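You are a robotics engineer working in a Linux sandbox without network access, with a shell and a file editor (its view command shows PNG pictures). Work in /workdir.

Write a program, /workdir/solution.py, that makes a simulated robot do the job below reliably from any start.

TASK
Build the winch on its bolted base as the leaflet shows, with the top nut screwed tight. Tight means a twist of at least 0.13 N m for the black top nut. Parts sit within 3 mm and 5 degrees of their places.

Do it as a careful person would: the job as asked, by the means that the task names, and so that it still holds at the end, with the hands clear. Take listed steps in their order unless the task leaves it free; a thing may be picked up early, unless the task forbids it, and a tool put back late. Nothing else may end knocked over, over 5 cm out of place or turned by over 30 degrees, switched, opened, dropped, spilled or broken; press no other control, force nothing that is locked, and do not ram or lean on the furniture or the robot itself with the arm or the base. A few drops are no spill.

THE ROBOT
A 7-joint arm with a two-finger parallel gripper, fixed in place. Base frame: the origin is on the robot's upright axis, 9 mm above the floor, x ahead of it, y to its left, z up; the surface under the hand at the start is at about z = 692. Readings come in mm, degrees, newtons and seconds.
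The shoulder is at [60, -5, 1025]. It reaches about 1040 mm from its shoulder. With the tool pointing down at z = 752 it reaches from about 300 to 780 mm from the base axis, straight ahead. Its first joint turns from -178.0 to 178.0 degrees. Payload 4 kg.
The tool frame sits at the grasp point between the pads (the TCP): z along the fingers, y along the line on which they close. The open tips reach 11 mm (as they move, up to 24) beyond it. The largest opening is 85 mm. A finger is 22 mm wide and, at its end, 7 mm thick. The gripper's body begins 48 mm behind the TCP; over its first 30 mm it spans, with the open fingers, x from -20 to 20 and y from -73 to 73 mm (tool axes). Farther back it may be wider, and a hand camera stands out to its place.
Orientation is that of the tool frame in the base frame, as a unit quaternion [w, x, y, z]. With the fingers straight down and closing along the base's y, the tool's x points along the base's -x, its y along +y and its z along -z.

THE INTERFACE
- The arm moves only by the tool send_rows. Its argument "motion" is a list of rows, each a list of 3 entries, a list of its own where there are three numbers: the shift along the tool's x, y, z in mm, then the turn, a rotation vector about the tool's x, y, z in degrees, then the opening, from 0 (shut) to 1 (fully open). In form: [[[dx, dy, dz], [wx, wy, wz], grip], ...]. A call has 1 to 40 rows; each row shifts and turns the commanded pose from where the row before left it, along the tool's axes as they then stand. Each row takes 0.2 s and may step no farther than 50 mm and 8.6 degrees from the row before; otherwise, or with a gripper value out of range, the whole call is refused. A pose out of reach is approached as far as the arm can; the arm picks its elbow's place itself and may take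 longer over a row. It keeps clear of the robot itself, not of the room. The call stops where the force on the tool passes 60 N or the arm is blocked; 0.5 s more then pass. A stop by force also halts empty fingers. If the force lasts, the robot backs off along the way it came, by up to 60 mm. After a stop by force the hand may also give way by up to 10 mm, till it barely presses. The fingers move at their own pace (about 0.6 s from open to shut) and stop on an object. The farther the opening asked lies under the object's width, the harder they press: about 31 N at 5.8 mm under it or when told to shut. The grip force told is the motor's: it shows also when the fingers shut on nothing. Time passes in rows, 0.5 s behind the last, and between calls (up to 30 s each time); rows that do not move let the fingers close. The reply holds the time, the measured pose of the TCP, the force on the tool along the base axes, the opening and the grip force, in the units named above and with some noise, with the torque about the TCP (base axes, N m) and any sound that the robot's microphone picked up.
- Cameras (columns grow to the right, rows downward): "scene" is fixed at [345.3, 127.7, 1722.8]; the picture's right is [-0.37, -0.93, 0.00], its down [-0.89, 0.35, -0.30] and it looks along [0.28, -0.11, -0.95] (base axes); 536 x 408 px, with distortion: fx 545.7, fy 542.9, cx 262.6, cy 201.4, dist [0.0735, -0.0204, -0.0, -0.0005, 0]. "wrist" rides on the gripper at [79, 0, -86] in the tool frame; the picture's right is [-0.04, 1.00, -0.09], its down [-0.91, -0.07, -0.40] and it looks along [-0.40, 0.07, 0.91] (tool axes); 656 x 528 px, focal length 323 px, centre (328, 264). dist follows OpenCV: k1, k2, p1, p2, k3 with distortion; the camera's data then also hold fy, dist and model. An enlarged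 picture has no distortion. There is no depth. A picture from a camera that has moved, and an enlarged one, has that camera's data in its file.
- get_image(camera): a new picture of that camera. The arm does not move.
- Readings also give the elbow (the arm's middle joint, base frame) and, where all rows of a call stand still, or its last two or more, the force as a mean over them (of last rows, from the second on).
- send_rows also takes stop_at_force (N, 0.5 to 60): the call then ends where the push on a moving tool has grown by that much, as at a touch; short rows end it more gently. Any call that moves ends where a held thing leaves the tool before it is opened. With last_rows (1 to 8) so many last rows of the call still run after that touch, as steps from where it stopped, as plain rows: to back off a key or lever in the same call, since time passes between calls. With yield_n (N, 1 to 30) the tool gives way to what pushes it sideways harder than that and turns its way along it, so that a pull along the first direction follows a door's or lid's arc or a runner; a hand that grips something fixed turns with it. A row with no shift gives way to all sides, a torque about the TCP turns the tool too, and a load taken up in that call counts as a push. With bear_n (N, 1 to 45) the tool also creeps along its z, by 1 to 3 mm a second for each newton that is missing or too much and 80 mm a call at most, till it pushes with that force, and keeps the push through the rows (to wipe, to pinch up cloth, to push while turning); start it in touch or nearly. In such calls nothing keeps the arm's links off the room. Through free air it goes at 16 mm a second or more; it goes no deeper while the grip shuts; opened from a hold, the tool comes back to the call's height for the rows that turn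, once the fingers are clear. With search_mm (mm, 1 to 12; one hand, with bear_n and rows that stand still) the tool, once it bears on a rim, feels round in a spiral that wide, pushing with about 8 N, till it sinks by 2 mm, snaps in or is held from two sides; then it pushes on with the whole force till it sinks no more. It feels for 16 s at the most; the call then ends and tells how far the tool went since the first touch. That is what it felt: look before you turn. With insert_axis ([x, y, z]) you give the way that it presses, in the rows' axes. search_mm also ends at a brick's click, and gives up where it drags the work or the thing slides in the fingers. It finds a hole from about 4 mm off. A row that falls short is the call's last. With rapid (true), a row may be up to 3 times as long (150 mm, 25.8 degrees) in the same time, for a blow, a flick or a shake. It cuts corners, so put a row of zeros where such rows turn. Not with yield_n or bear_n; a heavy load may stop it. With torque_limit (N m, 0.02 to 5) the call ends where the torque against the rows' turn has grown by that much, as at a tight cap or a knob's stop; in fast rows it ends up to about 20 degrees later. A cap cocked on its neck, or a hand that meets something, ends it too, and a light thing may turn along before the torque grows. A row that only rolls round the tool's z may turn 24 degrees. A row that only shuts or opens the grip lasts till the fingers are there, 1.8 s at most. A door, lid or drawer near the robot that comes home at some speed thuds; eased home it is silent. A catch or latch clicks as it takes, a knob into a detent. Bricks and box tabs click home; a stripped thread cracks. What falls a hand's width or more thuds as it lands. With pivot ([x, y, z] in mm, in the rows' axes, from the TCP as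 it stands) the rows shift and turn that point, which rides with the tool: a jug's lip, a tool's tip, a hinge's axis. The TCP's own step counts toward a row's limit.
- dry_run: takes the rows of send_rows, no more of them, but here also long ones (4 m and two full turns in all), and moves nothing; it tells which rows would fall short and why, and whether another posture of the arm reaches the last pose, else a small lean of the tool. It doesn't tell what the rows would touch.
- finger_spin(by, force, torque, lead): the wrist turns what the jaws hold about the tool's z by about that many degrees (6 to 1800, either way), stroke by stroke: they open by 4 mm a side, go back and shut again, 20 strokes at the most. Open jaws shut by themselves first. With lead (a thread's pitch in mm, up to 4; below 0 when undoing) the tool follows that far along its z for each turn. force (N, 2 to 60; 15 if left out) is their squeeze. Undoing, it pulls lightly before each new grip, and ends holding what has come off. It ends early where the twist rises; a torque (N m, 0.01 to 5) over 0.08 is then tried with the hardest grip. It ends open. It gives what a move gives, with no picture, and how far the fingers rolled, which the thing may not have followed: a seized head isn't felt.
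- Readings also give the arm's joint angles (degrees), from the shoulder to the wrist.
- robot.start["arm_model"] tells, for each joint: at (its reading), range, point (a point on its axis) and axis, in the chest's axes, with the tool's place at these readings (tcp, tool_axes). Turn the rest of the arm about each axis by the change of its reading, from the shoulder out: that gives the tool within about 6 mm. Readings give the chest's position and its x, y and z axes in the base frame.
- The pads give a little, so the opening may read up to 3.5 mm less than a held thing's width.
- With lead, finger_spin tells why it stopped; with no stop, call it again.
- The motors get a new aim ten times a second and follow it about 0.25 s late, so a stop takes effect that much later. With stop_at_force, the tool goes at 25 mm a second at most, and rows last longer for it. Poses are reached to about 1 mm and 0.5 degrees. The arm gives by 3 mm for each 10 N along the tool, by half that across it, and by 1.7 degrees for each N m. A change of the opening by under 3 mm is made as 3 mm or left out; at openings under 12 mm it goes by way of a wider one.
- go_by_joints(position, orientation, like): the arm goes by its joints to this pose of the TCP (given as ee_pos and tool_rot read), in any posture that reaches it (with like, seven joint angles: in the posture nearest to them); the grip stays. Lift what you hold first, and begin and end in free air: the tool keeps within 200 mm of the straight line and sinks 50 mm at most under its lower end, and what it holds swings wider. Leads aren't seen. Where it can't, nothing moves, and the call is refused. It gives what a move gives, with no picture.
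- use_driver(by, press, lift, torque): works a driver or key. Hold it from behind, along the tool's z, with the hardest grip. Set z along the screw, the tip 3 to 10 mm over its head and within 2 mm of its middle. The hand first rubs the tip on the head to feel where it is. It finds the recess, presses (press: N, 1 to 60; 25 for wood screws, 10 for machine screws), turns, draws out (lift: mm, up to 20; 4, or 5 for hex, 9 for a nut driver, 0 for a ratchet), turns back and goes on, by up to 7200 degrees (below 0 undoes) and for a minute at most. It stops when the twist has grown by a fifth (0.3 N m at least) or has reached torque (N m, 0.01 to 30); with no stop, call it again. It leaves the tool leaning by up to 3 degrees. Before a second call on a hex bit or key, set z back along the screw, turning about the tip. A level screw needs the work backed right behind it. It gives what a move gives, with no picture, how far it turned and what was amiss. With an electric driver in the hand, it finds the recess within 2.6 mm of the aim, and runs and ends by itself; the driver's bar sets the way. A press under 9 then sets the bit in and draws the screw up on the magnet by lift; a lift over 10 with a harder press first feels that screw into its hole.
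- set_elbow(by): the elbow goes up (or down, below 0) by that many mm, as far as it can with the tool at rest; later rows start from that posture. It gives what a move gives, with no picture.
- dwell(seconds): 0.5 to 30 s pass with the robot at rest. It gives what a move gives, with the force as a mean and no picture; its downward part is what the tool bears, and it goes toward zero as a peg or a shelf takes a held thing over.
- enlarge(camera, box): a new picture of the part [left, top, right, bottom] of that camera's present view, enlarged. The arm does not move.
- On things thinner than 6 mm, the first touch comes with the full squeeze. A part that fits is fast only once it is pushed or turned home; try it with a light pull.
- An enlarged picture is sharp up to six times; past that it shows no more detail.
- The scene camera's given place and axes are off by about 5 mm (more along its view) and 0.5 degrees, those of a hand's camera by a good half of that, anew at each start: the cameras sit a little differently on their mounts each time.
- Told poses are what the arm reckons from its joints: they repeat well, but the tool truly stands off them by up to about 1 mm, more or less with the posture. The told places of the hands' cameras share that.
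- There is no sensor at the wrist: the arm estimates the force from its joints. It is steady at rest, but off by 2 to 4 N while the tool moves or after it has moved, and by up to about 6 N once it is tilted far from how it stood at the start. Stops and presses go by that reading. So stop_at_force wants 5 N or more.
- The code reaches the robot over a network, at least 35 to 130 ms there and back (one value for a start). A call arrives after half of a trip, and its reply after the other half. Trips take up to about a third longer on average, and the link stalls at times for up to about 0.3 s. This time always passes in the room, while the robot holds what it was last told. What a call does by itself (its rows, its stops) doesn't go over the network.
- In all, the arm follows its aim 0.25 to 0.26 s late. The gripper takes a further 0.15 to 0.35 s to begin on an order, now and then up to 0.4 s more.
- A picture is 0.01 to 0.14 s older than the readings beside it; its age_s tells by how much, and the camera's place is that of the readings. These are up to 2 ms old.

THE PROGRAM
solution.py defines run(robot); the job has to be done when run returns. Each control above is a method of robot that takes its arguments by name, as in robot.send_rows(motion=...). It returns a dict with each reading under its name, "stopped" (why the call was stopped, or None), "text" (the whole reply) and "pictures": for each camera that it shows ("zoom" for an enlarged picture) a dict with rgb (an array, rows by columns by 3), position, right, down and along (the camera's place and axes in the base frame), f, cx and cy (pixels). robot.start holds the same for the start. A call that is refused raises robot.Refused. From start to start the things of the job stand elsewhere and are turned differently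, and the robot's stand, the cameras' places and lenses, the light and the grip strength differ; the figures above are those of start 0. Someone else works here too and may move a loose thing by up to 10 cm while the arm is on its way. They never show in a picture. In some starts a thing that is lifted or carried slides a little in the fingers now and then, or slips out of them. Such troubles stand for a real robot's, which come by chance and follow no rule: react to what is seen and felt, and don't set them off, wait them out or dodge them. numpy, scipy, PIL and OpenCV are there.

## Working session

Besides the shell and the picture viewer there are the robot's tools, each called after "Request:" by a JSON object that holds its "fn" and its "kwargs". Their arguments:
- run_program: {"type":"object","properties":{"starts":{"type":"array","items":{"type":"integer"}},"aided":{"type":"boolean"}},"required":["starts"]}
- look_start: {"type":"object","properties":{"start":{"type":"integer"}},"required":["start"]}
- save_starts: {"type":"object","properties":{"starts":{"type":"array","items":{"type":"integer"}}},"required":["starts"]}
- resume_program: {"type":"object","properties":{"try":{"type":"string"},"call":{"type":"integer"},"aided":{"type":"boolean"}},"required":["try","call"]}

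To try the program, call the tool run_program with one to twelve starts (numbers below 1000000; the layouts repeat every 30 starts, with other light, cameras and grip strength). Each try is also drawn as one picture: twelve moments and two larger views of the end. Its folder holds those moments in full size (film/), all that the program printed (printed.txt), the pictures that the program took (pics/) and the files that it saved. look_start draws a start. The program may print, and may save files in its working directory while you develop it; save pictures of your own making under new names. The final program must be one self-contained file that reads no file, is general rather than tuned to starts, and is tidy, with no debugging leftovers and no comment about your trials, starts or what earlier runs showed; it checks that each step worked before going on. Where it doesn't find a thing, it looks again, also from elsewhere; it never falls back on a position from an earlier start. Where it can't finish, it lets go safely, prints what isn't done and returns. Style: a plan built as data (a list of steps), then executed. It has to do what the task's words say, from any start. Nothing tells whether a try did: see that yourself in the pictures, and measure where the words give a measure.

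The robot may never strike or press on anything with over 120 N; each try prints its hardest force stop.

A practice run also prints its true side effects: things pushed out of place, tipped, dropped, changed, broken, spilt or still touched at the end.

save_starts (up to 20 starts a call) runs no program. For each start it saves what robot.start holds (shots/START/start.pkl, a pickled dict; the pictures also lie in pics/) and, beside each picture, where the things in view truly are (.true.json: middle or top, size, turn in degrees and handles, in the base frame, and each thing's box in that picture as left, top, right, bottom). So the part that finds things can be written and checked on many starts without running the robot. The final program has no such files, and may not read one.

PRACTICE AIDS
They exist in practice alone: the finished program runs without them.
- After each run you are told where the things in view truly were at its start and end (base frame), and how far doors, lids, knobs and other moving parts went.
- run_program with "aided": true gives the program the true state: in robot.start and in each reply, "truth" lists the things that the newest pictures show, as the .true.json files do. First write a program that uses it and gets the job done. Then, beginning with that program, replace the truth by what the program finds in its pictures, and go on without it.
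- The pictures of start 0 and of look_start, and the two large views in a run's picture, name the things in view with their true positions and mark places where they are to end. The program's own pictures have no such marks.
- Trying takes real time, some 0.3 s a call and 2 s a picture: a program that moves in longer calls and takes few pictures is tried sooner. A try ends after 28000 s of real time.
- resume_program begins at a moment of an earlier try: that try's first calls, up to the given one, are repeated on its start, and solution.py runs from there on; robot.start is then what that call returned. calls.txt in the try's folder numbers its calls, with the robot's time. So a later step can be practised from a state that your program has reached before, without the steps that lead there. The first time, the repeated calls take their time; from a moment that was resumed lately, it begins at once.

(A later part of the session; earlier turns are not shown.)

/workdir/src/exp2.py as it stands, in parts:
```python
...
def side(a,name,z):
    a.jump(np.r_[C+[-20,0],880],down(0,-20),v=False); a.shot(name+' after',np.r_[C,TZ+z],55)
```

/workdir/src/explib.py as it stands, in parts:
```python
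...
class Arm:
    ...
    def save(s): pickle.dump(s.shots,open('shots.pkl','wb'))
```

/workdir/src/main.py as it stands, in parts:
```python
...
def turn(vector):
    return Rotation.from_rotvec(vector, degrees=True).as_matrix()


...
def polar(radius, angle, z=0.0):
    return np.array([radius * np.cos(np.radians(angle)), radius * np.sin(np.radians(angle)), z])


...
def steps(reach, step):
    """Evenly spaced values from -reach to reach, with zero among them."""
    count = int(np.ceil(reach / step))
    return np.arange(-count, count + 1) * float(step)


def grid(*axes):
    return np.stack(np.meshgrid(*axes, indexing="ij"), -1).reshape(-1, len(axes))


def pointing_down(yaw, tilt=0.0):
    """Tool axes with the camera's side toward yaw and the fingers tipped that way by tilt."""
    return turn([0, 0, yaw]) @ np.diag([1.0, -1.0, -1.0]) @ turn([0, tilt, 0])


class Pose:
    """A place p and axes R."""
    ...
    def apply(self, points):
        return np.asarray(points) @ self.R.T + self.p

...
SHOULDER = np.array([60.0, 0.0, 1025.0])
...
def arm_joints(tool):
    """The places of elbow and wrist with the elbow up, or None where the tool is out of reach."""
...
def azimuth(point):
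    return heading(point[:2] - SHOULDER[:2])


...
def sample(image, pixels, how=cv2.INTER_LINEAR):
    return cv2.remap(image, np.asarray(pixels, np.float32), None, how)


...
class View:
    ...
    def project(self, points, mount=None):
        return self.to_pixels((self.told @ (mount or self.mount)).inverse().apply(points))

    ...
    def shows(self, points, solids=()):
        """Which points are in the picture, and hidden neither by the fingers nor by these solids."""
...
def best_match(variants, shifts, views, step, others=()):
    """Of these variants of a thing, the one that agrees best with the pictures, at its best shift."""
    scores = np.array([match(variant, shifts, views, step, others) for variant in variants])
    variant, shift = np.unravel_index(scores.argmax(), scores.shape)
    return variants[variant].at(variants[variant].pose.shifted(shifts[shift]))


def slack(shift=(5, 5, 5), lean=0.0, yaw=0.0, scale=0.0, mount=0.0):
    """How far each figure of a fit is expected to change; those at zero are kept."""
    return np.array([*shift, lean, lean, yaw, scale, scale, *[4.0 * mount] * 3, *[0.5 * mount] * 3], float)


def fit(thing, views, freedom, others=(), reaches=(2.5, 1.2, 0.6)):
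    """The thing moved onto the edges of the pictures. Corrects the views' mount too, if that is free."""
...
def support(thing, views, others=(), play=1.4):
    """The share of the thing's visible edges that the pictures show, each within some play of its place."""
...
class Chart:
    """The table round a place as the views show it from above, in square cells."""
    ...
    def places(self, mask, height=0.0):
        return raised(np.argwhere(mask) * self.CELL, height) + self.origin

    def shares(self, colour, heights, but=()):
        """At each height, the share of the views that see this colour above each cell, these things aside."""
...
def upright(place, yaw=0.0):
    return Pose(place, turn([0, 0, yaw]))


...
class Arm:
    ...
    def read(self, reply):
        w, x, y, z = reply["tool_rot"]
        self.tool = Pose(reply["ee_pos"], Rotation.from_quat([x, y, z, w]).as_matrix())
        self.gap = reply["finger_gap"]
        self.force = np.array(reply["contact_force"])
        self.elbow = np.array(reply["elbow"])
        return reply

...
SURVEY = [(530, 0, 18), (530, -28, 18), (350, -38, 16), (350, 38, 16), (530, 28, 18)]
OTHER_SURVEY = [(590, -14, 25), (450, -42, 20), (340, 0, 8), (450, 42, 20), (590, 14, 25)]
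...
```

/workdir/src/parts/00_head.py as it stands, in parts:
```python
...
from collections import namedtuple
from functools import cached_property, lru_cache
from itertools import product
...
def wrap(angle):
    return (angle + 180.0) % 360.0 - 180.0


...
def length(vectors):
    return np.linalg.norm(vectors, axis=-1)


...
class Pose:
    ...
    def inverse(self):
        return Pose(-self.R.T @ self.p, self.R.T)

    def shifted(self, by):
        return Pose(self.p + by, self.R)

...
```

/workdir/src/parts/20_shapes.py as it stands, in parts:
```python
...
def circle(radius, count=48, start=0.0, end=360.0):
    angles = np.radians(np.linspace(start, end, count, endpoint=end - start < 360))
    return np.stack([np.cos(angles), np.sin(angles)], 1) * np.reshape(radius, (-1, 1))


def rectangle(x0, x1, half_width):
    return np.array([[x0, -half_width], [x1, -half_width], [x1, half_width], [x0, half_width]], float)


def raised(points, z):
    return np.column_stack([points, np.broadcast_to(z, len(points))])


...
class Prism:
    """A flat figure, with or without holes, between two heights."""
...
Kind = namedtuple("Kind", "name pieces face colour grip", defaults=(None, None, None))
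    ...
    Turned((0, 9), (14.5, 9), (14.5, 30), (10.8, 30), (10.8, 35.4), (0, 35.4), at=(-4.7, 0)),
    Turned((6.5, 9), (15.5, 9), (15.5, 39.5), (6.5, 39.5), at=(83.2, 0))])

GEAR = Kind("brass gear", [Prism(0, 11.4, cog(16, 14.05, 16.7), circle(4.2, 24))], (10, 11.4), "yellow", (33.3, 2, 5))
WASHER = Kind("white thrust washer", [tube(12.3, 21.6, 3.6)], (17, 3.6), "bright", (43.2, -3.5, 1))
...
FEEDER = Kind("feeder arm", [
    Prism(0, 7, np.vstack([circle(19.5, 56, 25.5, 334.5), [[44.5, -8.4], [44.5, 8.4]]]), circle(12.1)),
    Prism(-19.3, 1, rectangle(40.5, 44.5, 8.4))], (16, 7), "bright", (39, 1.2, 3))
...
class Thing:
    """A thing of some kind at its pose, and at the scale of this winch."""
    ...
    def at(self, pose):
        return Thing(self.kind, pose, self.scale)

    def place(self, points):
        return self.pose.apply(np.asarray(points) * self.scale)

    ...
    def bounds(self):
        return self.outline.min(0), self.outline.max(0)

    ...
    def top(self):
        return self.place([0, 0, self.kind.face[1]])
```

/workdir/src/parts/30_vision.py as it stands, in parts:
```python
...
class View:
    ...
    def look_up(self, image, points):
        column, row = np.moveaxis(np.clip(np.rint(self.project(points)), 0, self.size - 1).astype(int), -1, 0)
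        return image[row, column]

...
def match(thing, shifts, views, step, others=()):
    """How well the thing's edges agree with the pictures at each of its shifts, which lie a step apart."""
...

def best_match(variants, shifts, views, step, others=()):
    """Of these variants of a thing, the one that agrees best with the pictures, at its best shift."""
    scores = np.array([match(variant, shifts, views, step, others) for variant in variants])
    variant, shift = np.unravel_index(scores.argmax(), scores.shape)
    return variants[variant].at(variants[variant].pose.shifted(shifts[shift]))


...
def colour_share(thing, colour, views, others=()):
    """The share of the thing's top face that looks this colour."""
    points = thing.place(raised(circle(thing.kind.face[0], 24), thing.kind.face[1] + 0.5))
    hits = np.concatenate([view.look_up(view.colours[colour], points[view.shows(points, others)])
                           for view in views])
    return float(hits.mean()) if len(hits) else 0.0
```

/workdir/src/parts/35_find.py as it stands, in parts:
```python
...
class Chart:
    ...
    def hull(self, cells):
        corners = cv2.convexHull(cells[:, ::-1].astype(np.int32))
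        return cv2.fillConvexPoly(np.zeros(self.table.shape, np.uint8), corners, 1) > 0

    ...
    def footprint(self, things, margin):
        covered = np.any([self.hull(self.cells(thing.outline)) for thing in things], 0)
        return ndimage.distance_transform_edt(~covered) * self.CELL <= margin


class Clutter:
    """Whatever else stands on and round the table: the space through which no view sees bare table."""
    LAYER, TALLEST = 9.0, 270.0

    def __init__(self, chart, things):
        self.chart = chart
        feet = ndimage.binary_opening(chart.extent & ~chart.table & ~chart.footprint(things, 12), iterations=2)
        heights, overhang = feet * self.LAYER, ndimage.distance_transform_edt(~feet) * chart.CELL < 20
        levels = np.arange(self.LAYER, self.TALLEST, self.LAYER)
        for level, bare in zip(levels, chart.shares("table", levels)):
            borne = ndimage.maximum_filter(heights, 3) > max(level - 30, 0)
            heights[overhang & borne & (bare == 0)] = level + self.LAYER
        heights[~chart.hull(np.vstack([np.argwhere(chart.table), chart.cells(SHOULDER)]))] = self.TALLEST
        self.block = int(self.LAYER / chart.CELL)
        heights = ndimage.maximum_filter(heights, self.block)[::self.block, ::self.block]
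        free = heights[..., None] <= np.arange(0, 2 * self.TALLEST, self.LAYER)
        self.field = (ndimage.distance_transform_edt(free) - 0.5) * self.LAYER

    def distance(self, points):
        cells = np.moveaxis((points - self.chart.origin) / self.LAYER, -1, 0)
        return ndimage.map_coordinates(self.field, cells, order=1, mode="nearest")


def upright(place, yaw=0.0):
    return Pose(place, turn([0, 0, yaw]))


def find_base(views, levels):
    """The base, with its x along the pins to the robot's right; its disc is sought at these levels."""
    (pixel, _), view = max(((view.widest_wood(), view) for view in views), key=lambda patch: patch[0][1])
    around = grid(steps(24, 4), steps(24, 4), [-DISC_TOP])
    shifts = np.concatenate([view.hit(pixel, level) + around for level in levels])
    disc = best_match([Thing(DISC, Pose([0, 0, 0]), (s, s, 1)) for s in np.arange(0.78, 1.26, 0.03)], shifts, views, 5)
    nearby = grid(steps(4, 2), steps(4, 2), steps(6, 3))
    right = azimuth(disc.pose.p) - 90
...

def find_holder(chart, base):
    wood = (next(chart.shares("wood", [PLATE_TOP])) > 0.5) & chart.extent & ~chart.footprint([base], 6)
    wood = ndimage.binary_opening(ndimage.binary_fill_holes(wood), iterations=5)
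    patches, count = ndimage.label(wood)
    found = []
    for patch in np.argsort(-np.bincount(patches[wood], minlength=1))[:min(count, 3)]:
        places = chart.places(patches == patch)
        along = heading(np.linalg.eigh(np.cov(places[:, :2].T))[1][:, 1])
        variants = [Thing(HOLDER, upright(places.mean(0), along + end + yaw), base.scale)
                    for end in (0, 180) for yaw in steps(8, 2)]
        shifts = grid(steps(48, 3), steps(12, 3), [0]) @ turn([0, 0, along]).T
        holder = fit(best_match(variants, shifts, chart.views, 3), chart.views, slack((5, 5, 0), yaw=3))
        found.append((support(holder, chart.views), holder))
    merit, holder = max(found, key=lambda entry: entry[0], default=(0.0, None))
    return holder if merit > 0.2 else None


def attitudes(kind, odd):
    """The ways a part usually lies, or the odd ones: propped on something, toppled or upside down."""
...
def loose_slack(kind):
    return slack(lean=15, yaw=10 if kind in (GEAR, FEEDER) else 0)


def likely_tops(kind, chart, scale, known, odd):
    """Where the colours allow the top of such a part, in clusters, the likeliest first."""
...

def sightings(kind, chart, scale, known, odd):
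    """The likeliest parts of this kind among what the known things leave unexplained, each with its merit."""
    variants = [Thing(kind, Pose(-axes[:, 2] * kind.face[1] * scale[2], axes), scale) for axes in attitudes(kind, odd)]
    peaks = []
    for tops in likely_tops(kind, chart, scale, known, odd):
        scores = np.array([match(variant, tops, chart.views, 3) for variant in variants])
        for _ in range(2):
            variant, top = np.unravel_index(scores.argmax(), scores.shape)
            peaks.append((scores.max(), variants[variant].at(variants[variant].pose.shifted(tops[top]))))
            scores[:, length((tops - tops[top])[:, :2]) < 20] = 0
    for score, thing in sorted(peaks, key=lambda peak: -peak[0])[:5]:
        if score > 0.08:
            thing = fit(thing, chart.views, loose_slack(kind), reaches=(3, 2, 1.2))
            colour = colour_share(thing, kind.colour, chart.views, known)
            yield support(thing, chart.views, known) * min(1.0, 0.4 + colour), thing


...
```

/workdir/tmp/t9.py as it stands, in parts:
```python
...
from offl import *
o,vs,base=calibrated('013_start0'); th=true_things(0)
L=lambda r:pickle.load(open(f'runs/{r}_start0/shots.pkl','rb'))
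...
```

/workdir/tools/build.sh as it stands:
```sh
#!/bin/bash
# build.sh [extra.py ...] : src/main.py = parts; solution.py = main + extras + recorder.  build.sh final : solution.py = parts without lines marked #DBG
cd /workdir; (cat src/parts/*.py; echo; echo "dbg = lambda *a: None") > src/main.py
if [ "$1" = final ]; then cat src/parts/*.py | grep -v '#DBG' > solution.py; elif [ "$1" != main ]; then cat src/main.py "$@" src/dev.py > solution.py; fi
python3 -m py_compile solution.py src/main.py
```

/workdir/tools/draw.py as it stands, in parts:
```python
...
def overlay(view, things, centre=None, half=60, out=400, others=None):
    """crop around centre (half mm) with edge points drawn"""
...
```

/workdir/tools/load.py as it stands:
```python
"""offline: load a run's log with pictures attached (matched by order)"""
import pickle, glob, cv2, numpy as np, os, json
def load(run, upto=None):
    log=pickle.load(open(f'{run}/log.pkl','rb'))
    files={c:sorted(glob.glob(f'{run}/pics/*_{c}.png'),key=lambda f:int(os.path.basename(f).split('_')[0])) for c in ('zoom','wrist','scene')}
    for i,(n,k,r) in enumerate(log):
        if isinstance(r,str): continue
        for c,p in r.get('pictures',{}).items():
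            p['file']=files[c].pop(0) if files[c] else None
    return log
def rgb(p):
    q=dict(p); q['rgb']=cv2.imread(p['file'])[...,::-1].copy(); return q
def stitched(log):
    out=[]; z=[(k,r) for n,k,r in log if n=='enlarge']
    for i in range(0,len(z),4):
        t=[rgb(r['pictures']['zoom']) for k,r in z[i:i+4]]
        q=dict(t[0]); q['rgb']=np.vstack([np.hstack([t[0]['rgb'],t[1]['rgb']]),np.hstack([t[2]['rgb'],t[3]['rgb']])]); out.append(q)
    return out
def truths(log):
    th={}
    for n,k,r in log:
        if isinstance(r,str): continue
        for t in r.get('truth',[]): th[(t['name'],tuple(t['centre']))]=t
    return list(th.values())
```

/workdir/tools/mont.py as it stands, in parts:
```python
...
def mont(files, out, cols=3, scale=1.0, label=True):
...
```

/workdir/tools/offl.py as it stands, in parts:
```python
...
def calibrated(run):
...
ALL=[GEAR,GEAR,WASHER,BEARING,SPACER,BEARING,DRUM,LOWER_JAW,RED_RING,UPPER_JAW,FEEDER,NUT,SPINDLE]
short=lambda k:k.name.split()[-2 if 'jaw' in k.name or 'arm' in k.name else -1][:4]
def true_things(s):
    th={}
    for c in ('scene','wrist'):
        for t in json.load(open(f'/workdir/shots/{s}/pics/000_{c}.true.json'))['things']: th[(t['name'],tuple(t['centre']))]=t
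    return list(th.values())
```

View /workdir/tmp/a.png

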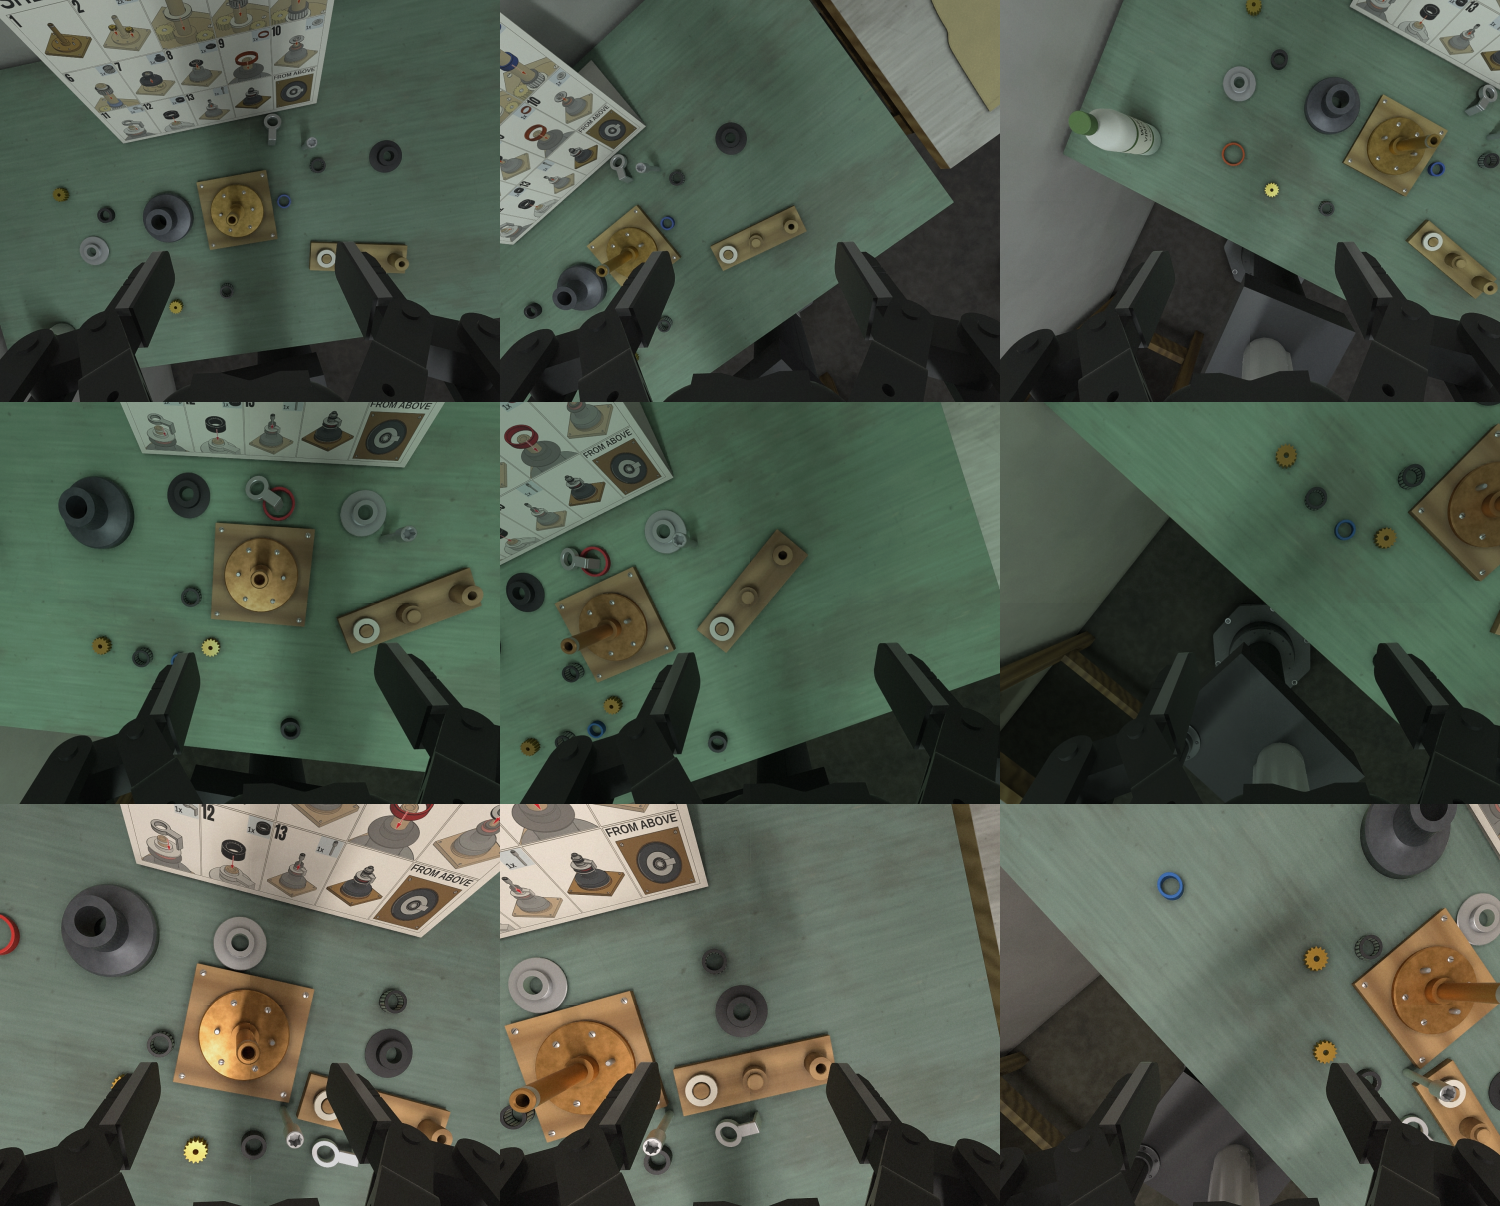

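```bash
cd /workdir && cat > tmp/t12.py <<'E'
import sys; sys.path[:0]=['tools']
from offl import *
ims=[]
CARD=Kind("leaflet",[Prism(-0.3,0,rectangle(0,200,200))])
for s in map(int,sys.argv[1:]):
    o,vs,base=calibrated(f'013_start{s}'); ch=Chart(base.pose.p,vs); t0=time.time()
    paper=ndimage.binary_opening(ndimage.binary_closing(next(ch.shares('bright',[0]))>.5,iterations=8)&ch.extent&~ch.open_ground,iterations=6)
    lab,n=ndimage.label(paper); big=lab==np.bincount(lab[paper]).argmax()
    P=ch.places(big)
    edge=ch.places(big&ndimage.binary_dilation(ch.table,iterations=2))
    best=max((((edge@polar(1,a))<(edge@polar(1,a)).min()+8).sum(),a) for a in azimuth(P.mean(0))+steps(45,1))
    a=best[1]; foot=edge[edge@polar(1,a)<(edge@polar(1,a)).min()+10]; side=foot@polar(1,a+90); mid=(foot[side.argmin()]+foot[side.argmax()])/2; w=np.ptp(side)
    var=[Thing(CARD,Pose(mid,turn([0,0,a+y])@turn([0,-sl,0])),[ww/400,ww/400,1]) for y in (-1,0,1) for sl in range(25,86,5) for ww in w+np.arange(-4,40,6)]
    c=best_match(var,grid(steps(6,2),steps(16,2),[0])@turn([0,0,a]).T,vs,5)
    c=fit(c,vs,slack((5,5,0),lean=5,yaw=2,scale=.03),reaches=(5,3,2,1.2))
    print(s,'w0 %.0f'%w,'width %.0f'%(c.scale[0]*400),'slope %.1f'%c.pose.lean,'yaw %.1f'%c.pose.yaw,a,c.pose.p,'roll %.1f'%(c.pose.R[2,1]*57),'sup %.2f'%support(c,vs),base.scale,'%.0fs'%(time.time()-t0),flush=True)
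    ims+=[overlay(vs[0],[c],None,0,400)]
    sc=cv2.imread(f'shots/{s}/pics/000_scene.png'); ims.append(cv2.resize(sc,(400,304)))
mont(ims[:12],'tmp/a.png',4); print('ok')
E
export OMP_NUM_THREADS=1 OPENBLAS_NUM_THREADS=1; timeout 550 python3 tmp/t12.py 0 1 2 3 4 5 7 9 10 11
```

```text
0 w0 356 width 398 slope 64.7 yaw -13.4 -9.33163899635635 [788.42 -89.49 691.78] roll 2.3 sup 0.51 [1. 1. 1.] 1s
1 w0 278 width 302 slope 54.0 yaw -92.2 -96.49270145347016 [  21.03 -692.85  699.11] roll -2.5 sup 0.47 [0.88 0.88 0.98] 2s
2 w0 349 width 377 slope 48.5 yaw 5.6 3.42965835857607 [791.22 136.98 747.  ] roll -3.1 sup 0.45 [0.96 0.96 1.04] 1s
3 w0 397 width 434 slope 63.4 yaw -12.8 -12.803552406980337 [ 778.2  -102.04  846.17] roll 0.4 sup 0.60 [1.14 1.14 1.05] 1s
4 w0 364 width 397 slope 58.6 yaw 10.6 11.958741464795963 [766.84 240.   700.25] roll 1.3 sup 0.82 [0.96 0.96 0.96] 1s
5 w0 346 width 386 slope 64.5 yaw -5.3 -4.938883345124548 [829.55 -45.91 665.69] roll 0.5 sup 0.68 [1.02 1.02 0.94] 1s
7 w0 375 width 414 slope 61.7 yaw 2.0 1.3551019827526911 [772.2   35.14 745.24] roll -1.0 sup 0.52 [1.04 1.04 1.11] 1s
9 w0 345 width 385 slope 59.6 yaw -6.8 -8.172019545039488 [796.55  28.54 658.88] roll -1.1 sup 0.63 [0.94 0.94 1.06] 1s
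10 w0 337 width 369 slope 65.7 yaw -5.6 -5.327812018689869 [ 786.85 -139.55  733.42] roll 0.5 sup 0.52 [1.05 1.05 0.96] 2s
11 w0 384 width 422 slope 74.9 yaw -2.3 2.5093257560338653 [828.28 134.56 788.87] roll 1.9 sup 0.39 [1.11 1.11 1.17] 2s
ok
```

View /workdir/tmp/a.png

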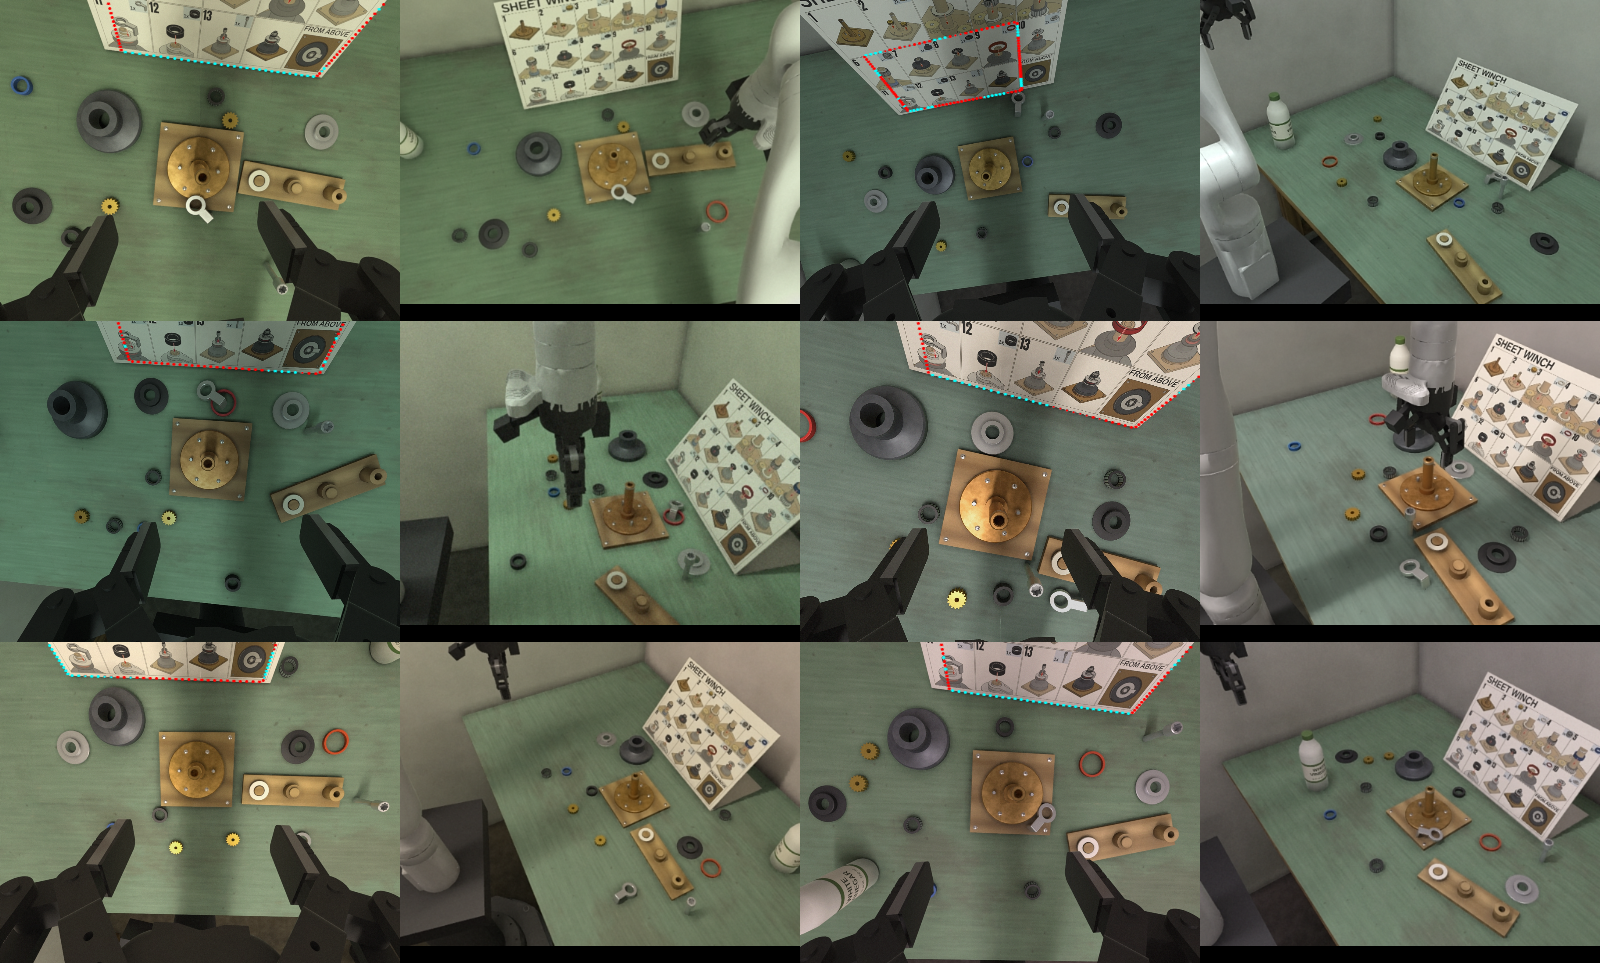

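```bash
cd /workdir && cat > tmp/t12.py <<'E'
import sys; sys.path[:0]=['tools']
from offl import *
ims=[]
for s in map(int,sys.argv[1:]):
    o,vs,base=calibrated(f'013_start{s}'); ch=Chart(base.pose.p,vs); t0=time.time(); k=base.scale[0]
    T=[cv2.GaussianBlur(np.float32(v.colours['table']),(0,0),2) for v in vs]
    def score(x):
        d,l,a,w,sl=x; P=Pose(base.pose.p+polar(d,a)+polar(l,a+90),turn([0,0,a])@turn([0,-sl,0])); tot=0
        u=np.linspace(-1,1,60); h=np.linspace(5,150,30)
        for v,t in zip(vs,T):
            for m in (3,):
                f=lambda m:np.vstack([np.stack([0*u+m,u*(w/2-5),0*u],1),np.stack([h,0*h+w/2-m,0*h],1),np.stack([h,0*h-w/2+m,0*h],1)])
                a_,b_=P.apply(f(m)),P.apply(f(-m)); ok=v.shows(a_)&v.shows(b_)
                if ok.any(): tot+=(sample(t,v.project(b_[ok])[None])-sample(t,v.project(a_[ok])[None])).sum()
        return tot
    x=max(([d*k,0,base.pose.yaw+90+a,425*k,58] for d in range(150,290,4) for a in range(-20,21,2)),key=score)
    x=max(([x[0],l,x[2],w*k,sl] for l in range(-60,61,5) for w in range(400,460,8) for sl in (52,56,60,64)),key=score)
    rng=np.random.default_rng(0); x=np.array(x,float); b=score(x)
    for i in range(500):
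        y=x+rng.normal(size=5)*[1,1.5,.3,3,.7]*rng.random(); c=score(y)
        if c>b: x,b=y,c
    print(s,'d %.0f (%.0f) side %.0f yaw-base %.1f yaw-az %.1f width %.0f (%.1f) slope %.1f (unscaled %.1f) score %.0f'%(x[0],x[0]/k,x[1],x[2]-90-base.pose.yaw,x[2]-azimuth(base.pose.p),x[3],x[3]/k,x[4],np.degrees(np.arctan(np.tan(np.radians(x[4]))*k/base.scale[2])),b),base.scale,flush=True)
E
export OMP_NUM_THREADS=1 OPENBLAS_NUM_THREADS=1; timeout 550 python3 tmp/t12.py 0 1 2 3 4 & timeout 550 python3 tmp/t12.py 5 7 9 10 11; wait
```

```text
0 d 211 (210) side -17 yaw-base 0.8 yaw-az -7.2 width 436 (434.1) slope 61.1 (unscaled 61.1) score 206 [1. 1. 1.]
5 d 195 (192) side -25 yaw-base -3.7 yaw-az -5.9 width 425 (418.1) slope 62.8 (unscaled 64.6) score 194 [1.02 1.02 0.94]
7 d 202 (194) side -0 yaw-base -0.0 yaw-az -3.7 width 461 (443.8) slope 62.6 (unscaled 61.1) score 299 [1.04 1.04 1.11]
1 d 184 (209) side -21 yaw-base 0.8 yaw-az 362.9 width 362 (411.5) slope 53.0 (unscaled 50.1) score 274 [0.88 0.88 0.98]
2 d 183 (190) side -0 yaw-base -0.0 yaw-az -9.7 width 417 (432.1) slope 59.9 (unscaled 58.0) score 193 [0.96 0.96 1.04]
9 d 214 (228) side 18 yaw-base -1.4 yaw-az -14.6 width 428 (455.9) slope 56.6 (unscaled 53.3) score 251 [0.94 0.94 1.06]
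3 d 222 (194) side -15 yaw-base -0.8 yaw-az -10.0 width 477 (416.9) slope 53.0 (unscaled 55.2) score 183 [1.14 1.14 1.05]
10 d 215 (205) side -29 yaw-base 2.4 yaw-az 3.7 width 419 (400.8) slope 64.1 (unscaled 66.0) score 333 [1.05 1.05 0.96]
4 d 182 (189) side 64 yaw-base -1.8 yaw-az -1.9 width 416 (432.1) slope 52.7 (unscaled 52.8) score 173 [0.96 0.96 0.96]
11 d 214 (192) side -0 yaw-base -0.0 yaw-az -9.8 width 470 (422.3) slope 60.0 (unscaled 58.7) score 317 [1.11 1.11 1.17]
```

```bash
cd /workdir && sed -i "s|T=\[cv2.GaussianBlur(np.float32(v.colours\['table'\]),(0,0),2) for v in vs\]|T=[np.log(np.float32(v.rgb[...,0])+3) for v in vs]; T=[-cv2.GaussianBlur(np.clip((t-np.median(t[v.colours['table']]))/.5,0,1),(0,0),2) for t,v in zip(T,vs)]|; s|range(400,460,8) for sl in (52,56,60,64)|range(400,500,6) for sl in (56,60,64)|" tmp/t12.py && export OMP_NUM_THREADS=1 OPENBLAS_NUM_THREADS=1; timeout 550 python3 tmp/t12.py 0 1 2 3 4 & timeout 550 python3 tmp/t12.py 5 7 9 10 11; wait
```

```text
5 d 196 (193) side -26 yaw-base -3.6 yaw-az -5.9 width 423 (415.9) slope 63.7 (unscaled 65.5) score 203 [1.02 1.02 0.94]
0 d 212 (211) side -18 yaw-base 0.8 yaw-az -7.2 width 433 (431.0) slope 62.7 (unscaled 62.7) score 204 [1. 1. 1.]
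7 d 203 (195) side 0 yaw-base -0.1 yaw-az -3.7 width 459 (441.1) slope 63.5 (unscaled 62.1) score 298 [1.04 1.04 1.11]
1 d 184 (210) side 5 yaw-base 1.0 yaw-az 363.0 width 404 (460.2) slope 60.9 (unscaled 58.2) score 349 [0.88 0.88 0.98]
9 d 215 (229) side 19 yaw-base -1.4 yaw-az -14.5 width 422 (449.8) slope 60.8 (unscaled 57.8) score 267 [0.94 0.94 1.06]
2 d 184 (191) side 0 yaw-base -0.0 yaw-az -9.7 width 413 (428.4) slope 61.3 (unscaled 59.4) score 177 [0.96 0.96 1.04]
10 d 216 (206) side -30 yaw-base 2.6 yaw-az 3.8 width 416 (397.5) slope 65.9 (unscaled 67.7) score 310 [1.05 1.05 0.96]
3 d 223 (195) side -17 yaw-base -0.9 yaw-az -10.1 width 471 (411.9) slope 62.5 (unscaled 64.4) score 204 [1.14 1.14 1.05]
4 d 183 (190) side 63 yaw-base -1.8 yaw-az -1.9 width 411 (426.1) slope 61.8 (unscaled 61.8) score 179 [0.96 0.96 0.96]
11 d 215 (193) side 0 yaw-base -0.0 yaw-az -9.9 width 465 (417.3) slope 63.4 (unscaled 62.2) score 285 [1.11 1.11 1.17]
```

```bash
cd /workdir
python3 - <<'E'
import re
def sub(p,a,b):
    s=open(p).read(); assert s.count(a)==1,(p,a,s.count(a)); open(p,'w').write(s.replace(a,b))
sub('src/parts/20_shapes.py',"at=(83.2, 0))])\n","""at=(83.2, 0))])
LEAFLET = Kind("leaflet", [Prism(-215, 215, np.array([[0.0, 0.0], [250, 0], [150, 300]]))])
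""")
sub('src/parts/20_shapes.py',"""        return self.place([0, 0, self.kind.face[1]])
""","""        return self.place([0, 0, self.kind.face[1]])

    @property
    def width(self):
        return self.kind.grip[0] * self.scale[0]

    def face(self, above=0.5):
        return self.place(raised(circle(self.kind.face[0], 24), self.kind.face[1] + above))
""")
p='src/parts/30_vision.py'
sub(p,'''def best_match(variants, shifts, views, step, others=()):
    """Of these variants of a thing, the one that agrees best with the pictures, at its best shift."""
    scores = np.array([match(variant, shifts, views, step, others) for variant in variants])
    variant, shift = np.unravel_index(scores.argmax(), scores.shape)
    return variants[variant].at(variants[variant].pose.shifted(shifts[shift]))
''','''def best_of(variants, shifts, score):
    """Of these variants of a thing, the one with the highest score, at its best shift."""
    scores = np.array([score(variant, shifts) for variant in variants])
    variant, shift = np.unravel_index(scores.argmax(), scores.shape)
    return variants[variant].at(variants[variant].pose.shifted(shifts[shift]))


def best_match(variants, shifts, views, step, others=()):
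    return best_of(variants, shifts, partial(match, views=views, step=step, others=others))
''')
sub(p,"    points = thing.place(raised(circle(thing.kind.face[0], 24), thing.kind.face[1] + 0.5))\n","    points = thing.face()\n")
sub('src/parts/00_head.py',"cached_property, lru_cache","cached_property, lru_cache, partial")
p='src/parts/35_find.py'; s=open(p).read()
a=s.index('class Clutter'); b=s.index('def upright')
s=s[:a]+'''class Clutter:
    """Whatever else stands on and round the table: the space through which no view sees bare table."""
    LAYER, TALLEST = 9.0, 270.0

    def __init__(self, chart, things):
        known = chart.footprint(things, 12)
        feet = ndimage.binary_opening(chart.extent & ~chart.table & ~known, iterations=2)
        heights, overhang = feet * self.LAYER, ndimage.distance_transform_edt(~feet) * chart.CELL < 20
        levels = np.arange(self.LAYER, self.TALLEST / 1.15, self.LAYER)
        for level, bare in zip(levels, chart.shares("table", levels)):
            borne = ndimage.maximum_filter(heights, 3) > max(level - 30, 0)
            heights[overhang & borne & (bare == 0)] = level + self.LAYER
        heights *= 1.15
        heights[~chart.hull(np.vstack([np.argwhere(chart.table), chart.cells(SHOULDER)])) & ~known] = self.TALLEST
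        block = int(self.LAYER / chart.CELL)
        heights = ndimage.maximum_filter(heights, block)[::block, ::block]
        free = heights[..., None] <= np.arange(0, 1.5 * self.TALLEST, self.LAYER)
        self.field = np.float32(ndimage.distance_transform_edt(free) - 0.5) * self.LAYER
        self.origin = chart.origin
        patches, count = ndimage.label(ndimage.binary_erosion(feet & chart.open_ground, iterations=4))
        self.feet = [chart.places(patches == patch + 1) for patch in range(count)]
        self.inner_table = chart.places(ndimage.binary_erosion(chart.open_ground, iterations=30))[::23]

    def distance(self, points):
        cells = np.moveaxis((points - self.origin) / self.LAYER, -1, 0)
        return ndimage.map_coordinates(self.field, cells, order=1, mode="nearest")

    def has_moved(self, view):
        """Whether the view shows bare table where something stood."""
        return any((view.shows(foot) & view.look_up(view.colours["table"], foot)).mean() > 0.8
                   for foot in self.feet if len(foot) > 40)


'''+s[b:]
s=s.replace('''def find_holder(chart, base):''','''def find_leaflet(views, base):
    """The leaflet, which leans behind the base and whose rim is lighter than the table beside it."""
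    def rim(inward, sides):
        foot = [[0.5 * inward, inward, z] for z in steps(150, 10)]
        return foot + [[x, 2 * x, side * (215 - inward)] for x in range(3, 70, 3) for side in sides]

    def contrast(leaflet, shifts, sides):
        inside, outside = (leaflet.place(rim(inward, sides)) + shifts[:, None] for inward in (2, -2))
        lighter = [view.shows(inside) * (view.look_up(view.rgb, inside)[..., 0] > 1.2 * view.look_up(view.rgb, outside)[..., 0])
                   for view in views]
        return np.sum(lighter, (0, 2))

    turned = [Thing(LEAFLET, Pose(base.pose.p, turn([0, 0, base.pose.yaw + 90 + yaw]) @ turn([90, 0, 0])), (1, 1, 1))
              for yaw in steps(12, 0.5)]
    card = best_of(turned, np.outer(np.arange(140, 320), base.pose.R[:, 1]), partial(contrast, sides=()))
    sized = [Thing(LEAFLET, card.pose, scale) for scale in grid([1], np.arange(0.86, 1.2, 0.04), np.arange(0.84, 1.2, 0.01))]
    return best_of(sized, np.outer(steps(100, 2), card.pose.R[:, 2]), partial(contrast, sides=(-1, 1)))


def find_holder(chart, base):''')
a=s.index('def sightings')
s=s[:a]+'''def merit(thing, views, others):
    """How surely the views show this part at its pose."""
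    return support(thing, views, others) * min(1.0, 0.4 + colour_share(thing, thing.kind.colour, views, others))


def views_of(thing, views, others):
    return [view for view in views if view.shows(thing.face(), others).mean() > 0.7]


def is_gone(thing, views, others):
    views = views_of(thing, views, others)
    return bool(views) and support(thing, views, others, play=2.0) < 0.25


def sightings(kind, chart, scale, known, odd):
    """The likeliest parts of this kind among what the known things leave unexplained, each with its merit."""
    variants = [Thing(kind, Pose(-axes[:, 2] * kind.face[1] * scale[2], axes), scale) for axes in attitudes(kind, odd)]
    peaks = []
    for tops in likely_tops(kind, chart, scale, known, odd):
        scores = np.array([match(variant, tops, chart.views, 3) for variant in variants])
        for _ in range(2):
            variant, top = np.unravel_index(scores.argmax(), scores.shape)
            peaks.append((scores.max(), variants[variant].at(variants[variant].pose.shifted(tops[top]))))
            scores[:, length((tops - tops[top])[:, :2]) < 20] = 0
    for score, thing in sorted(peaks, key=lambda peak: -peak[0])[:5]:
        if score > 0.08:
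            thing = fit(thing, chart.views, loose_slack(kind), reaches=(3, 2, 1.2))
            if len(views_of(thing, chart.views, known)) > 1:
                yield merit(thing, chart.views, known), thing


def may_rest(thing, table, others):
    """Whether the part lies on the table or on one of the other things, and is inside none of them."""
    height = thing.bounds[0][2] - table
    propped = min(other.distance(thing.outline).min() for other in others) < 3
    steady = thing.kind is FEEDER or abs((thing.pose.lean + 45) % 90 - 45) < 10
    inside = any(np.median(other.distance(thing.face(-1.5))) < 2.5 for other in others if other.kind.grip)
    return height > -3 and not inside and (propped or steady and height < 3)


def find_parts(kinds, chart, scale, known, odd):
    """As many of these parts as the views show; the surest sightings are settled first."""
    missing, found, seen = list(kinds), [], []
    rounds = [(False, (False,), 0.6), (False, (True,), 0.55), (True, (False, True) if odd else (), 0.45)]
    for oddly, feeder, least_merit in rounds:
        for kind in {kind.name: kind for kind in missing if (kind is FEEDER) in feeder}.values():
            seen += sightings(kind, chart, scale, known + found, oddly)
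        for value, thing in sorted(seen, key=lambda entry: -entry[0]):
            if value > least_merit and thing.kind in missing and may_rest(thing, chart.origin[2], known + found):
                missing.remove(thing.kind)
                found.append(thing)
    find_parts.seen = seen  #DBG
    return found
'''
s=s.replace("""    merit, holder = max(found, key=lambda entry: entry[0], default=(0.0, None))
    return holder if merit > 0.2 else None""","""    share, holder = max(found, key=lambda entry: entry[0], default=(0.0, None))
    return holder if share > 0.2 else None""")
open(p,'w').write(s)
E
cat > tools/sub.py <<'E'
def sub(p,a,b):
    p=p if '/' in p else __import__('glob').glob(f'/workdir/src/parts/{p}*')[0]
    s=open(p).read(); assert s.count(a)==1,(p,a,s.count(a)); open(p,'w').write(s.replace(a,b))
E
cat > tmp/t5.py <<'E'
import sys; sys.path[:0]=['tools']
from offl import *
for s in map(int,sys.argv[1:]):
    o,vs,base=calibrated(f'013_start{s}'); t0=time.time(); ch=Chart(base.pose.p,vs); ho=find_holder(ch,base); t1=time.time(); lf=find_leaflet(vs,base)
    print(s,'leaflet %.1fs'%(time.time()-t1),base.pose.inverse().apply(lf.pose.p)[:2],'yaw %.1f'%wrap(lf.pose.yaw-90-base.pose.yaw),'w %.0f'%(lf.scale[2]*430),'slope %.1f'%np.degrees(np.arctan(2*lf.scale[1])),'holder %.2f'%support(ho,vs))
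    found=find_parts(ALL,ch,base.scale,[base,lf]+[ho]*bool(ho),False); seen=find_parts.seen; th=true_things(s)
    def err(t):
        c=t.place([13,0,-6]) if t.kind is FEEDER else t.place([0,0,t.kind.face[1]/2])
        return min([length(c-x['centre']) for x in th if x['name']==t.kind.name]+[99])
    print('   ','%.0fs'%(time.time()-t0),len(found),' '.join('%s %.2f/%.1f%s'%(short(t.kind),m,err(t),'L%.0f'%t.pose.lean if t.pose.lean>3 else '') for m,t in seen if t in found and (m<.62 or err(t)>2.5)),'| false:',' '.join('%s %.2f'%(short(t.kind),m) for m,t in sorted(seen,key=lambda e:-e[0]) if err(t)>5 and m>.4 and may_rest(t,base.pose.p[2],found+[base,ho])),flush=True)
    pickle.dump([(t.kind.name,t.pose,t.scale) for t in found+[ho,lf]],open(f'tmp/found{s}.pkl','wb'))
E
export OMP_NUM_THREADS=1 OPENBLAS_NUM_THREADS=1; tools/build.sh main; timeout 550 python3 tmp/t5.py 0 1 2 3 4 > tmp/o1.txt 2>&1 & timeout 550 python3 tmp/t5.py 5 7 9 10 11 > tmp/o2.txt 2>&1; wait; cat tmp/o1.txt tmp/o2.txt
```

```text
0 leaflet 2.1s [ 16.   213.28] yaw 1.0 w 434 slope 63.0 holder 0.48
    19s 11 bear 0.60/1.7 lowe 0.62/1.7 uppe 0.57/1.4 nut 0.55/1.4 spin 0.46/2.2 feed 0.60/1.8 | false: 
1 leaflet 2.4s [ -8.   183.86] yaw 1.0 w 404 slope 60.9 holder 0.60
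    27s 13 spin 0.61/1.1 | false: 
2 leaflet 2.1s [  0. 184.] yaw 0.0 w 413 slope 63.0 holder 0.58
    18s 13 uppe 0.59/0.5 spin 0.58/0.5 | false: 
3 leaflet 2.2s [ 20.   222.65] yaw -1.0 w 473 slope 60.9 holder 0.44
    17s 12 spin 0.61/1.3 | false: 
4 leaflet 2.2s [-57.96 184.02] yaw -2.0 w 413 slope 59.8 holder 0.52
    17s 13 spin 0.53/0.6 | false: 
5 leaflet 2.1s [ 37.91 194.35] yaw -4.0 w 421 slope 63.9 holder 0.56
    21s 12 spin 0.56/0.8 feed 0.57/0.6L19 | false: 
7 leaflet 2.3s [  0. 203.] yaw 0.0 w 460 slope 63.0 holder 0.57
    27s 12  | false: 
9 leaflet 2.3s [-14.   216.37] yaw -1.5 w 421 slope 60.9 holder 0.56
    24s 13  | false: 
10 leaflet 2.3s [ 19.98 215.87] yaw 2.5 w 417 slope 64.7 holder 0.51
    33s 13 bear 0.61/1.7 uppe 0.58/0.9 nut 0.58/0.8 spin 0.49/1.4 feed 0.56/1.0L18 | false: 
11 leaflet 2.0s [ 50. 215.] yaw 0.0 w 366 slope 63.0 holder 0.61
    27s 12 spin 0.57/1.1 | false: 
```

```bash
cd /workdir && cat > tmp/t13.py <<'E'
import sys; sys.path[:0]=['tools']
from offl import *
K={k.name:k for k in ALL}; rel=[]
for s in (0,1,2,3,4,5,7,9,10,11):
    o,vs,base=calibrated(f'013_start{s}'); az=azimuth(base.pose.p); out=[]
    for t in true_things(s):
        if t['name'] in K:
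            p=Thing(K[t['name']],upright([*t['centre'][:2],t['foot_top_z'][0]]),base.scale); n=len(views_of(p,vs,[base]))
            rel.append([length(p.pose.p[:2]-SHOULDER[:2]),wrap(azimuth(p.pose.p)-az)])
            if n<2: out.append((short(p.kind),n,np.round(rel[-1]).tolist()))
    print(s,'height %.0f'%(o.log[0][2]['ee_pos'][2]-base.pose.p[2]),'base r %.0f'%length(base.pose.p[:2]-SHOULDER[:2]),'aim %.0f'%wrap(vs[0].tool.yaw-az),out)
rel=np.array(rel); print(rel.min(0),rel.max(0)); np.save('tmp/rel.npy',rel)
for lo in range(200,850,100): m=(rel[:,0]>=lo)&(rel[:,0]<lo+100); print(lo,m.sum(),rel[m,1].min() if m.any() else '',rel[m,1].max() if m.any() else '')
E
export OMP_NUM_THREADS=1 OPENBLAS_NUM_THREADS=1; timeout 500 python3 tmp/t13.py
```

```text
0 height 301 base r 526 aim 2 [('bear', 1, [634.0, 40.0]), ('feed', 0, [446.0, -0.0])]
1 height 382 base r 509 aim -5 []
2 height 330 base r 562 aim -1 []
3 height 271 base r 509 aim 1 [('ring', 1, [747.0, 30.0])]
4 height 341 base r 559 aim -2 []
5 height 295 base r 578 aim 4 [('feed', 0, [531.0, -6.0])]
7 height 346 base r 508 aim -5 [('drum', 1, [700.0, 35.0])]
9 height 374 base r 526 aim -5 []
10 height 381 base r 521 aim 6 []
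11 height 379 base r 565 aim -5 [('feed', 0, [506.0, 9.0])]
[280.59 -44.28] [783.03  50.03]
200 3 -44.281106176746164 27.643346616304086
300 17 -34.62286326446298 39.34012805242568
400 26 -32.83051517883331 38.766314400450995
500 30 -38.969061561603695 50.03360483032631
600 42 -35.926728845517005 40.190002675276645
700 12 -22.248235251918516 34.98825630603935
800 0  
```

```bash
cd /workdir && cat > tmp/t14.py <<'E'
import sys; sys.path[:0]=['tools']
from offl import *
o,vs,base=calibrated('013_start3'); v=vs[0]; br=v.tool.inverse()@v.told
o2,vs2,_=calibrated('013_start0'); v2=vs2[0]; br2=v2.tool.inverse()@v2.told
P=grid(np.arange(180,800,20.),np.arange(-580,581,20.),[0]); P=P[(length(P)>240)&(length(P)<820)&(np.abs(np.arctan2(P[:,1],P[:,0]))<1.05)]
ring=raised(circle(22,4),10.)
def seen(st,h):
    n=[]
    for vv,b in ((v,br),(v2,br2)):
        c=0
        for r,a,t in st:
            vv.tool=Pose(polar(r,a,h),pointing_down(a,t)); vv.told=vv.tool@b
            c=c+vv.shows(P[:,None]+ring).all(1)
        n.append(c)
    return np.array(n)
def rep(st,h): n=seen(st,h); return (n>=1).mean(),(n>=2).mean(),(n>=3).mean()
print('now',np.array([rep(SURVEY,h) for h in (271,310,380)]),rep(OTHER_SURVEY,310))
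rng=np.random.default_rng(0)
def mk(x): return [s for r,a,t in x for s in ([(r,a,t),(r,-a,t)] if a else [(r,0,t)])]
def ok(x): return all(0<=t<=32 and all(arm_joints(Pose(polar(r,a,z)+SHOULDER*[1,1,0],pointing_down(a,t))) for z in (950,1170)) for r,a,t in x)
for x in ([(530,0,18),(530,28,18),(350,38,16)],[(560,12,22),(520,38,20),(350,30,12)]):
    x=np.array(x,float); f=lambda x:np.dot(rep(mk(x),310),[1,1,.15]) if ok(x) else 0; b=f(x)
    for i in range(1200):
        y=x+rng.normal(size=x.shape)*[25,3,3]*(rng.random(x.shape)<.4)*(x!=0); c=f(y)
        if c>b: x,b=y,c
    print(x.round(),np.array([rep(mk(x),h) for h in (271,310,380)]))
E
export OMP_NUM_THREADS=1 OPENBLAS_NUM_THREADS=1; timeout 500 python3 tmp/t14.py
```

```text
now [[0.98 0.68 0.29]
 [1.   0.78 0.4 ]
 [1.   0.89 0.6 ]] (np.float64(0.9956695536309127), np.float64(0.8077948034643571), np.float64(0.27748167888074615))
[[295.   0.  17.]
 [377.  23.  31.]
 [365.  42.  32.]] [[0.99 0.92 0.35]
 [1.   0.98 0.48]
 [1.   0.99 0.68]]
[[540.  14.  14.]
 [600.  43.   7.]
 [342.  34.  27.]] [[0.98 0.9  0.53]
 [1.   0.97 0.7 ]
 [1.   1.   0.85]]
```

```bash
cd /workdir && python3 - <<'E'
s=open('tmp/t14.py').read(); s=s[:s.index('for x in ([(530')]+'''
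for x in ([(530,0,18),(560,32,16),(370,34,28)],[(520,0,14),(560,34,12),(360,32,28)],[(520,0,14),(560,36,12),(350,30,27)],[(540,14,14),(600,43,10),(340,24,24)],[(560,12,18),(590,44,14),(390,28,24)]):
    print(x,ok(x),np.array([rep(mk(x),h) for h in (271,310,380)]).ravel())
'''
open('tmp/t14b.py','w').write(s)
E
export OMP_NUM_THREADS=1 OPENBLAS_NUM_THREADS=1; timeout 500 python3 tmp/t14b.py; python3 - <<'E'
import pickle
log=pickle.load(open('/workdir/runs/013_start0/log.pkl','rb'))
print([j['range'] for j in log[0][2]['arm_model']['joints']] if 'joints' in log[0][2]['arm_model'] else log[0][2]['arm_model'])
E
```

```text
now [[0.98 0.68 0.29]
 [1.   0.78 0.4 ]
 [1.   0.89 0.6 ]] (np.float64(0.9956695536309127), np.float64(0.8077948034643571), np.float64(0.27748167888074615))
[(530, 0, 18), (560, 32, 16), (370, 34, 28)] True [0.98 0.79 0.38 0.99 0.87 0.48 1.   0.95 0.65]
[(520, 0, 14), (560, 34, 12), (360, 32, 28)] True [0.97 0.82 0.4  0.99 0.91 0.53 1.   0.97 0.7 ]
[(520, 0, 14), (560, 36, 12), (350, 30, 27)] True [0.98 0.8  0.39 0.99 0.91 0.52 1.   0.98 0.71]
[(540, 14, 14), (600, 43, 10), (340, 24, 24)] True [0.99 0.87 0.52 1.   0.95 0.68 1.   0.99 0.85]
[(560, 12, 18), (590, 44, 14), (390, 28, 24)] True [0.99 0.84 0.47 1.   0.93 0.6  1.   0.98 0.78]
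{'at': [-4.82, 29.01, 34.81, 82.25, -16.75, 73.99, -139.14], 'range': [[-175.0, 175.0], [-126.0, 126.0], [-175.0, 175.0], [2.0, 145.0], [-175.0, 175.0], [-117.0, 117.0], [-175.0, 175.0]], 'point': [[60.0, 0.0, -128.4], [59.5, -5.4, 0.0], [160.7, -20.3, 184.0], [266.0, -23.9, 366.2], [421.0, -150.0, 306.7], [498.1, -216.5, 277.4], [498.1, -216.3, 110.0]], 'axis': [[0.0, 0.0, 1.0], [0.084, 0.9965, 0.0], [-0.4833, 0.0407, -0.8745], [0.5665, 0.7762, -0.2769], [-0.7265, 0.6289, 0.2767], [0.6545, 0.756, 0.0001], [0.0007, -0.0007, 1.0]], 'slides': [False, False, False, False, False, False, False], 'tcp': [498.0, -216.2, -32.1], 'tool_axes': [[-1.0, 0.0004, 0.0007], [0.0004, 1.0, 0.0007], [-0.0007, 0.0007, -1.0]]}
```

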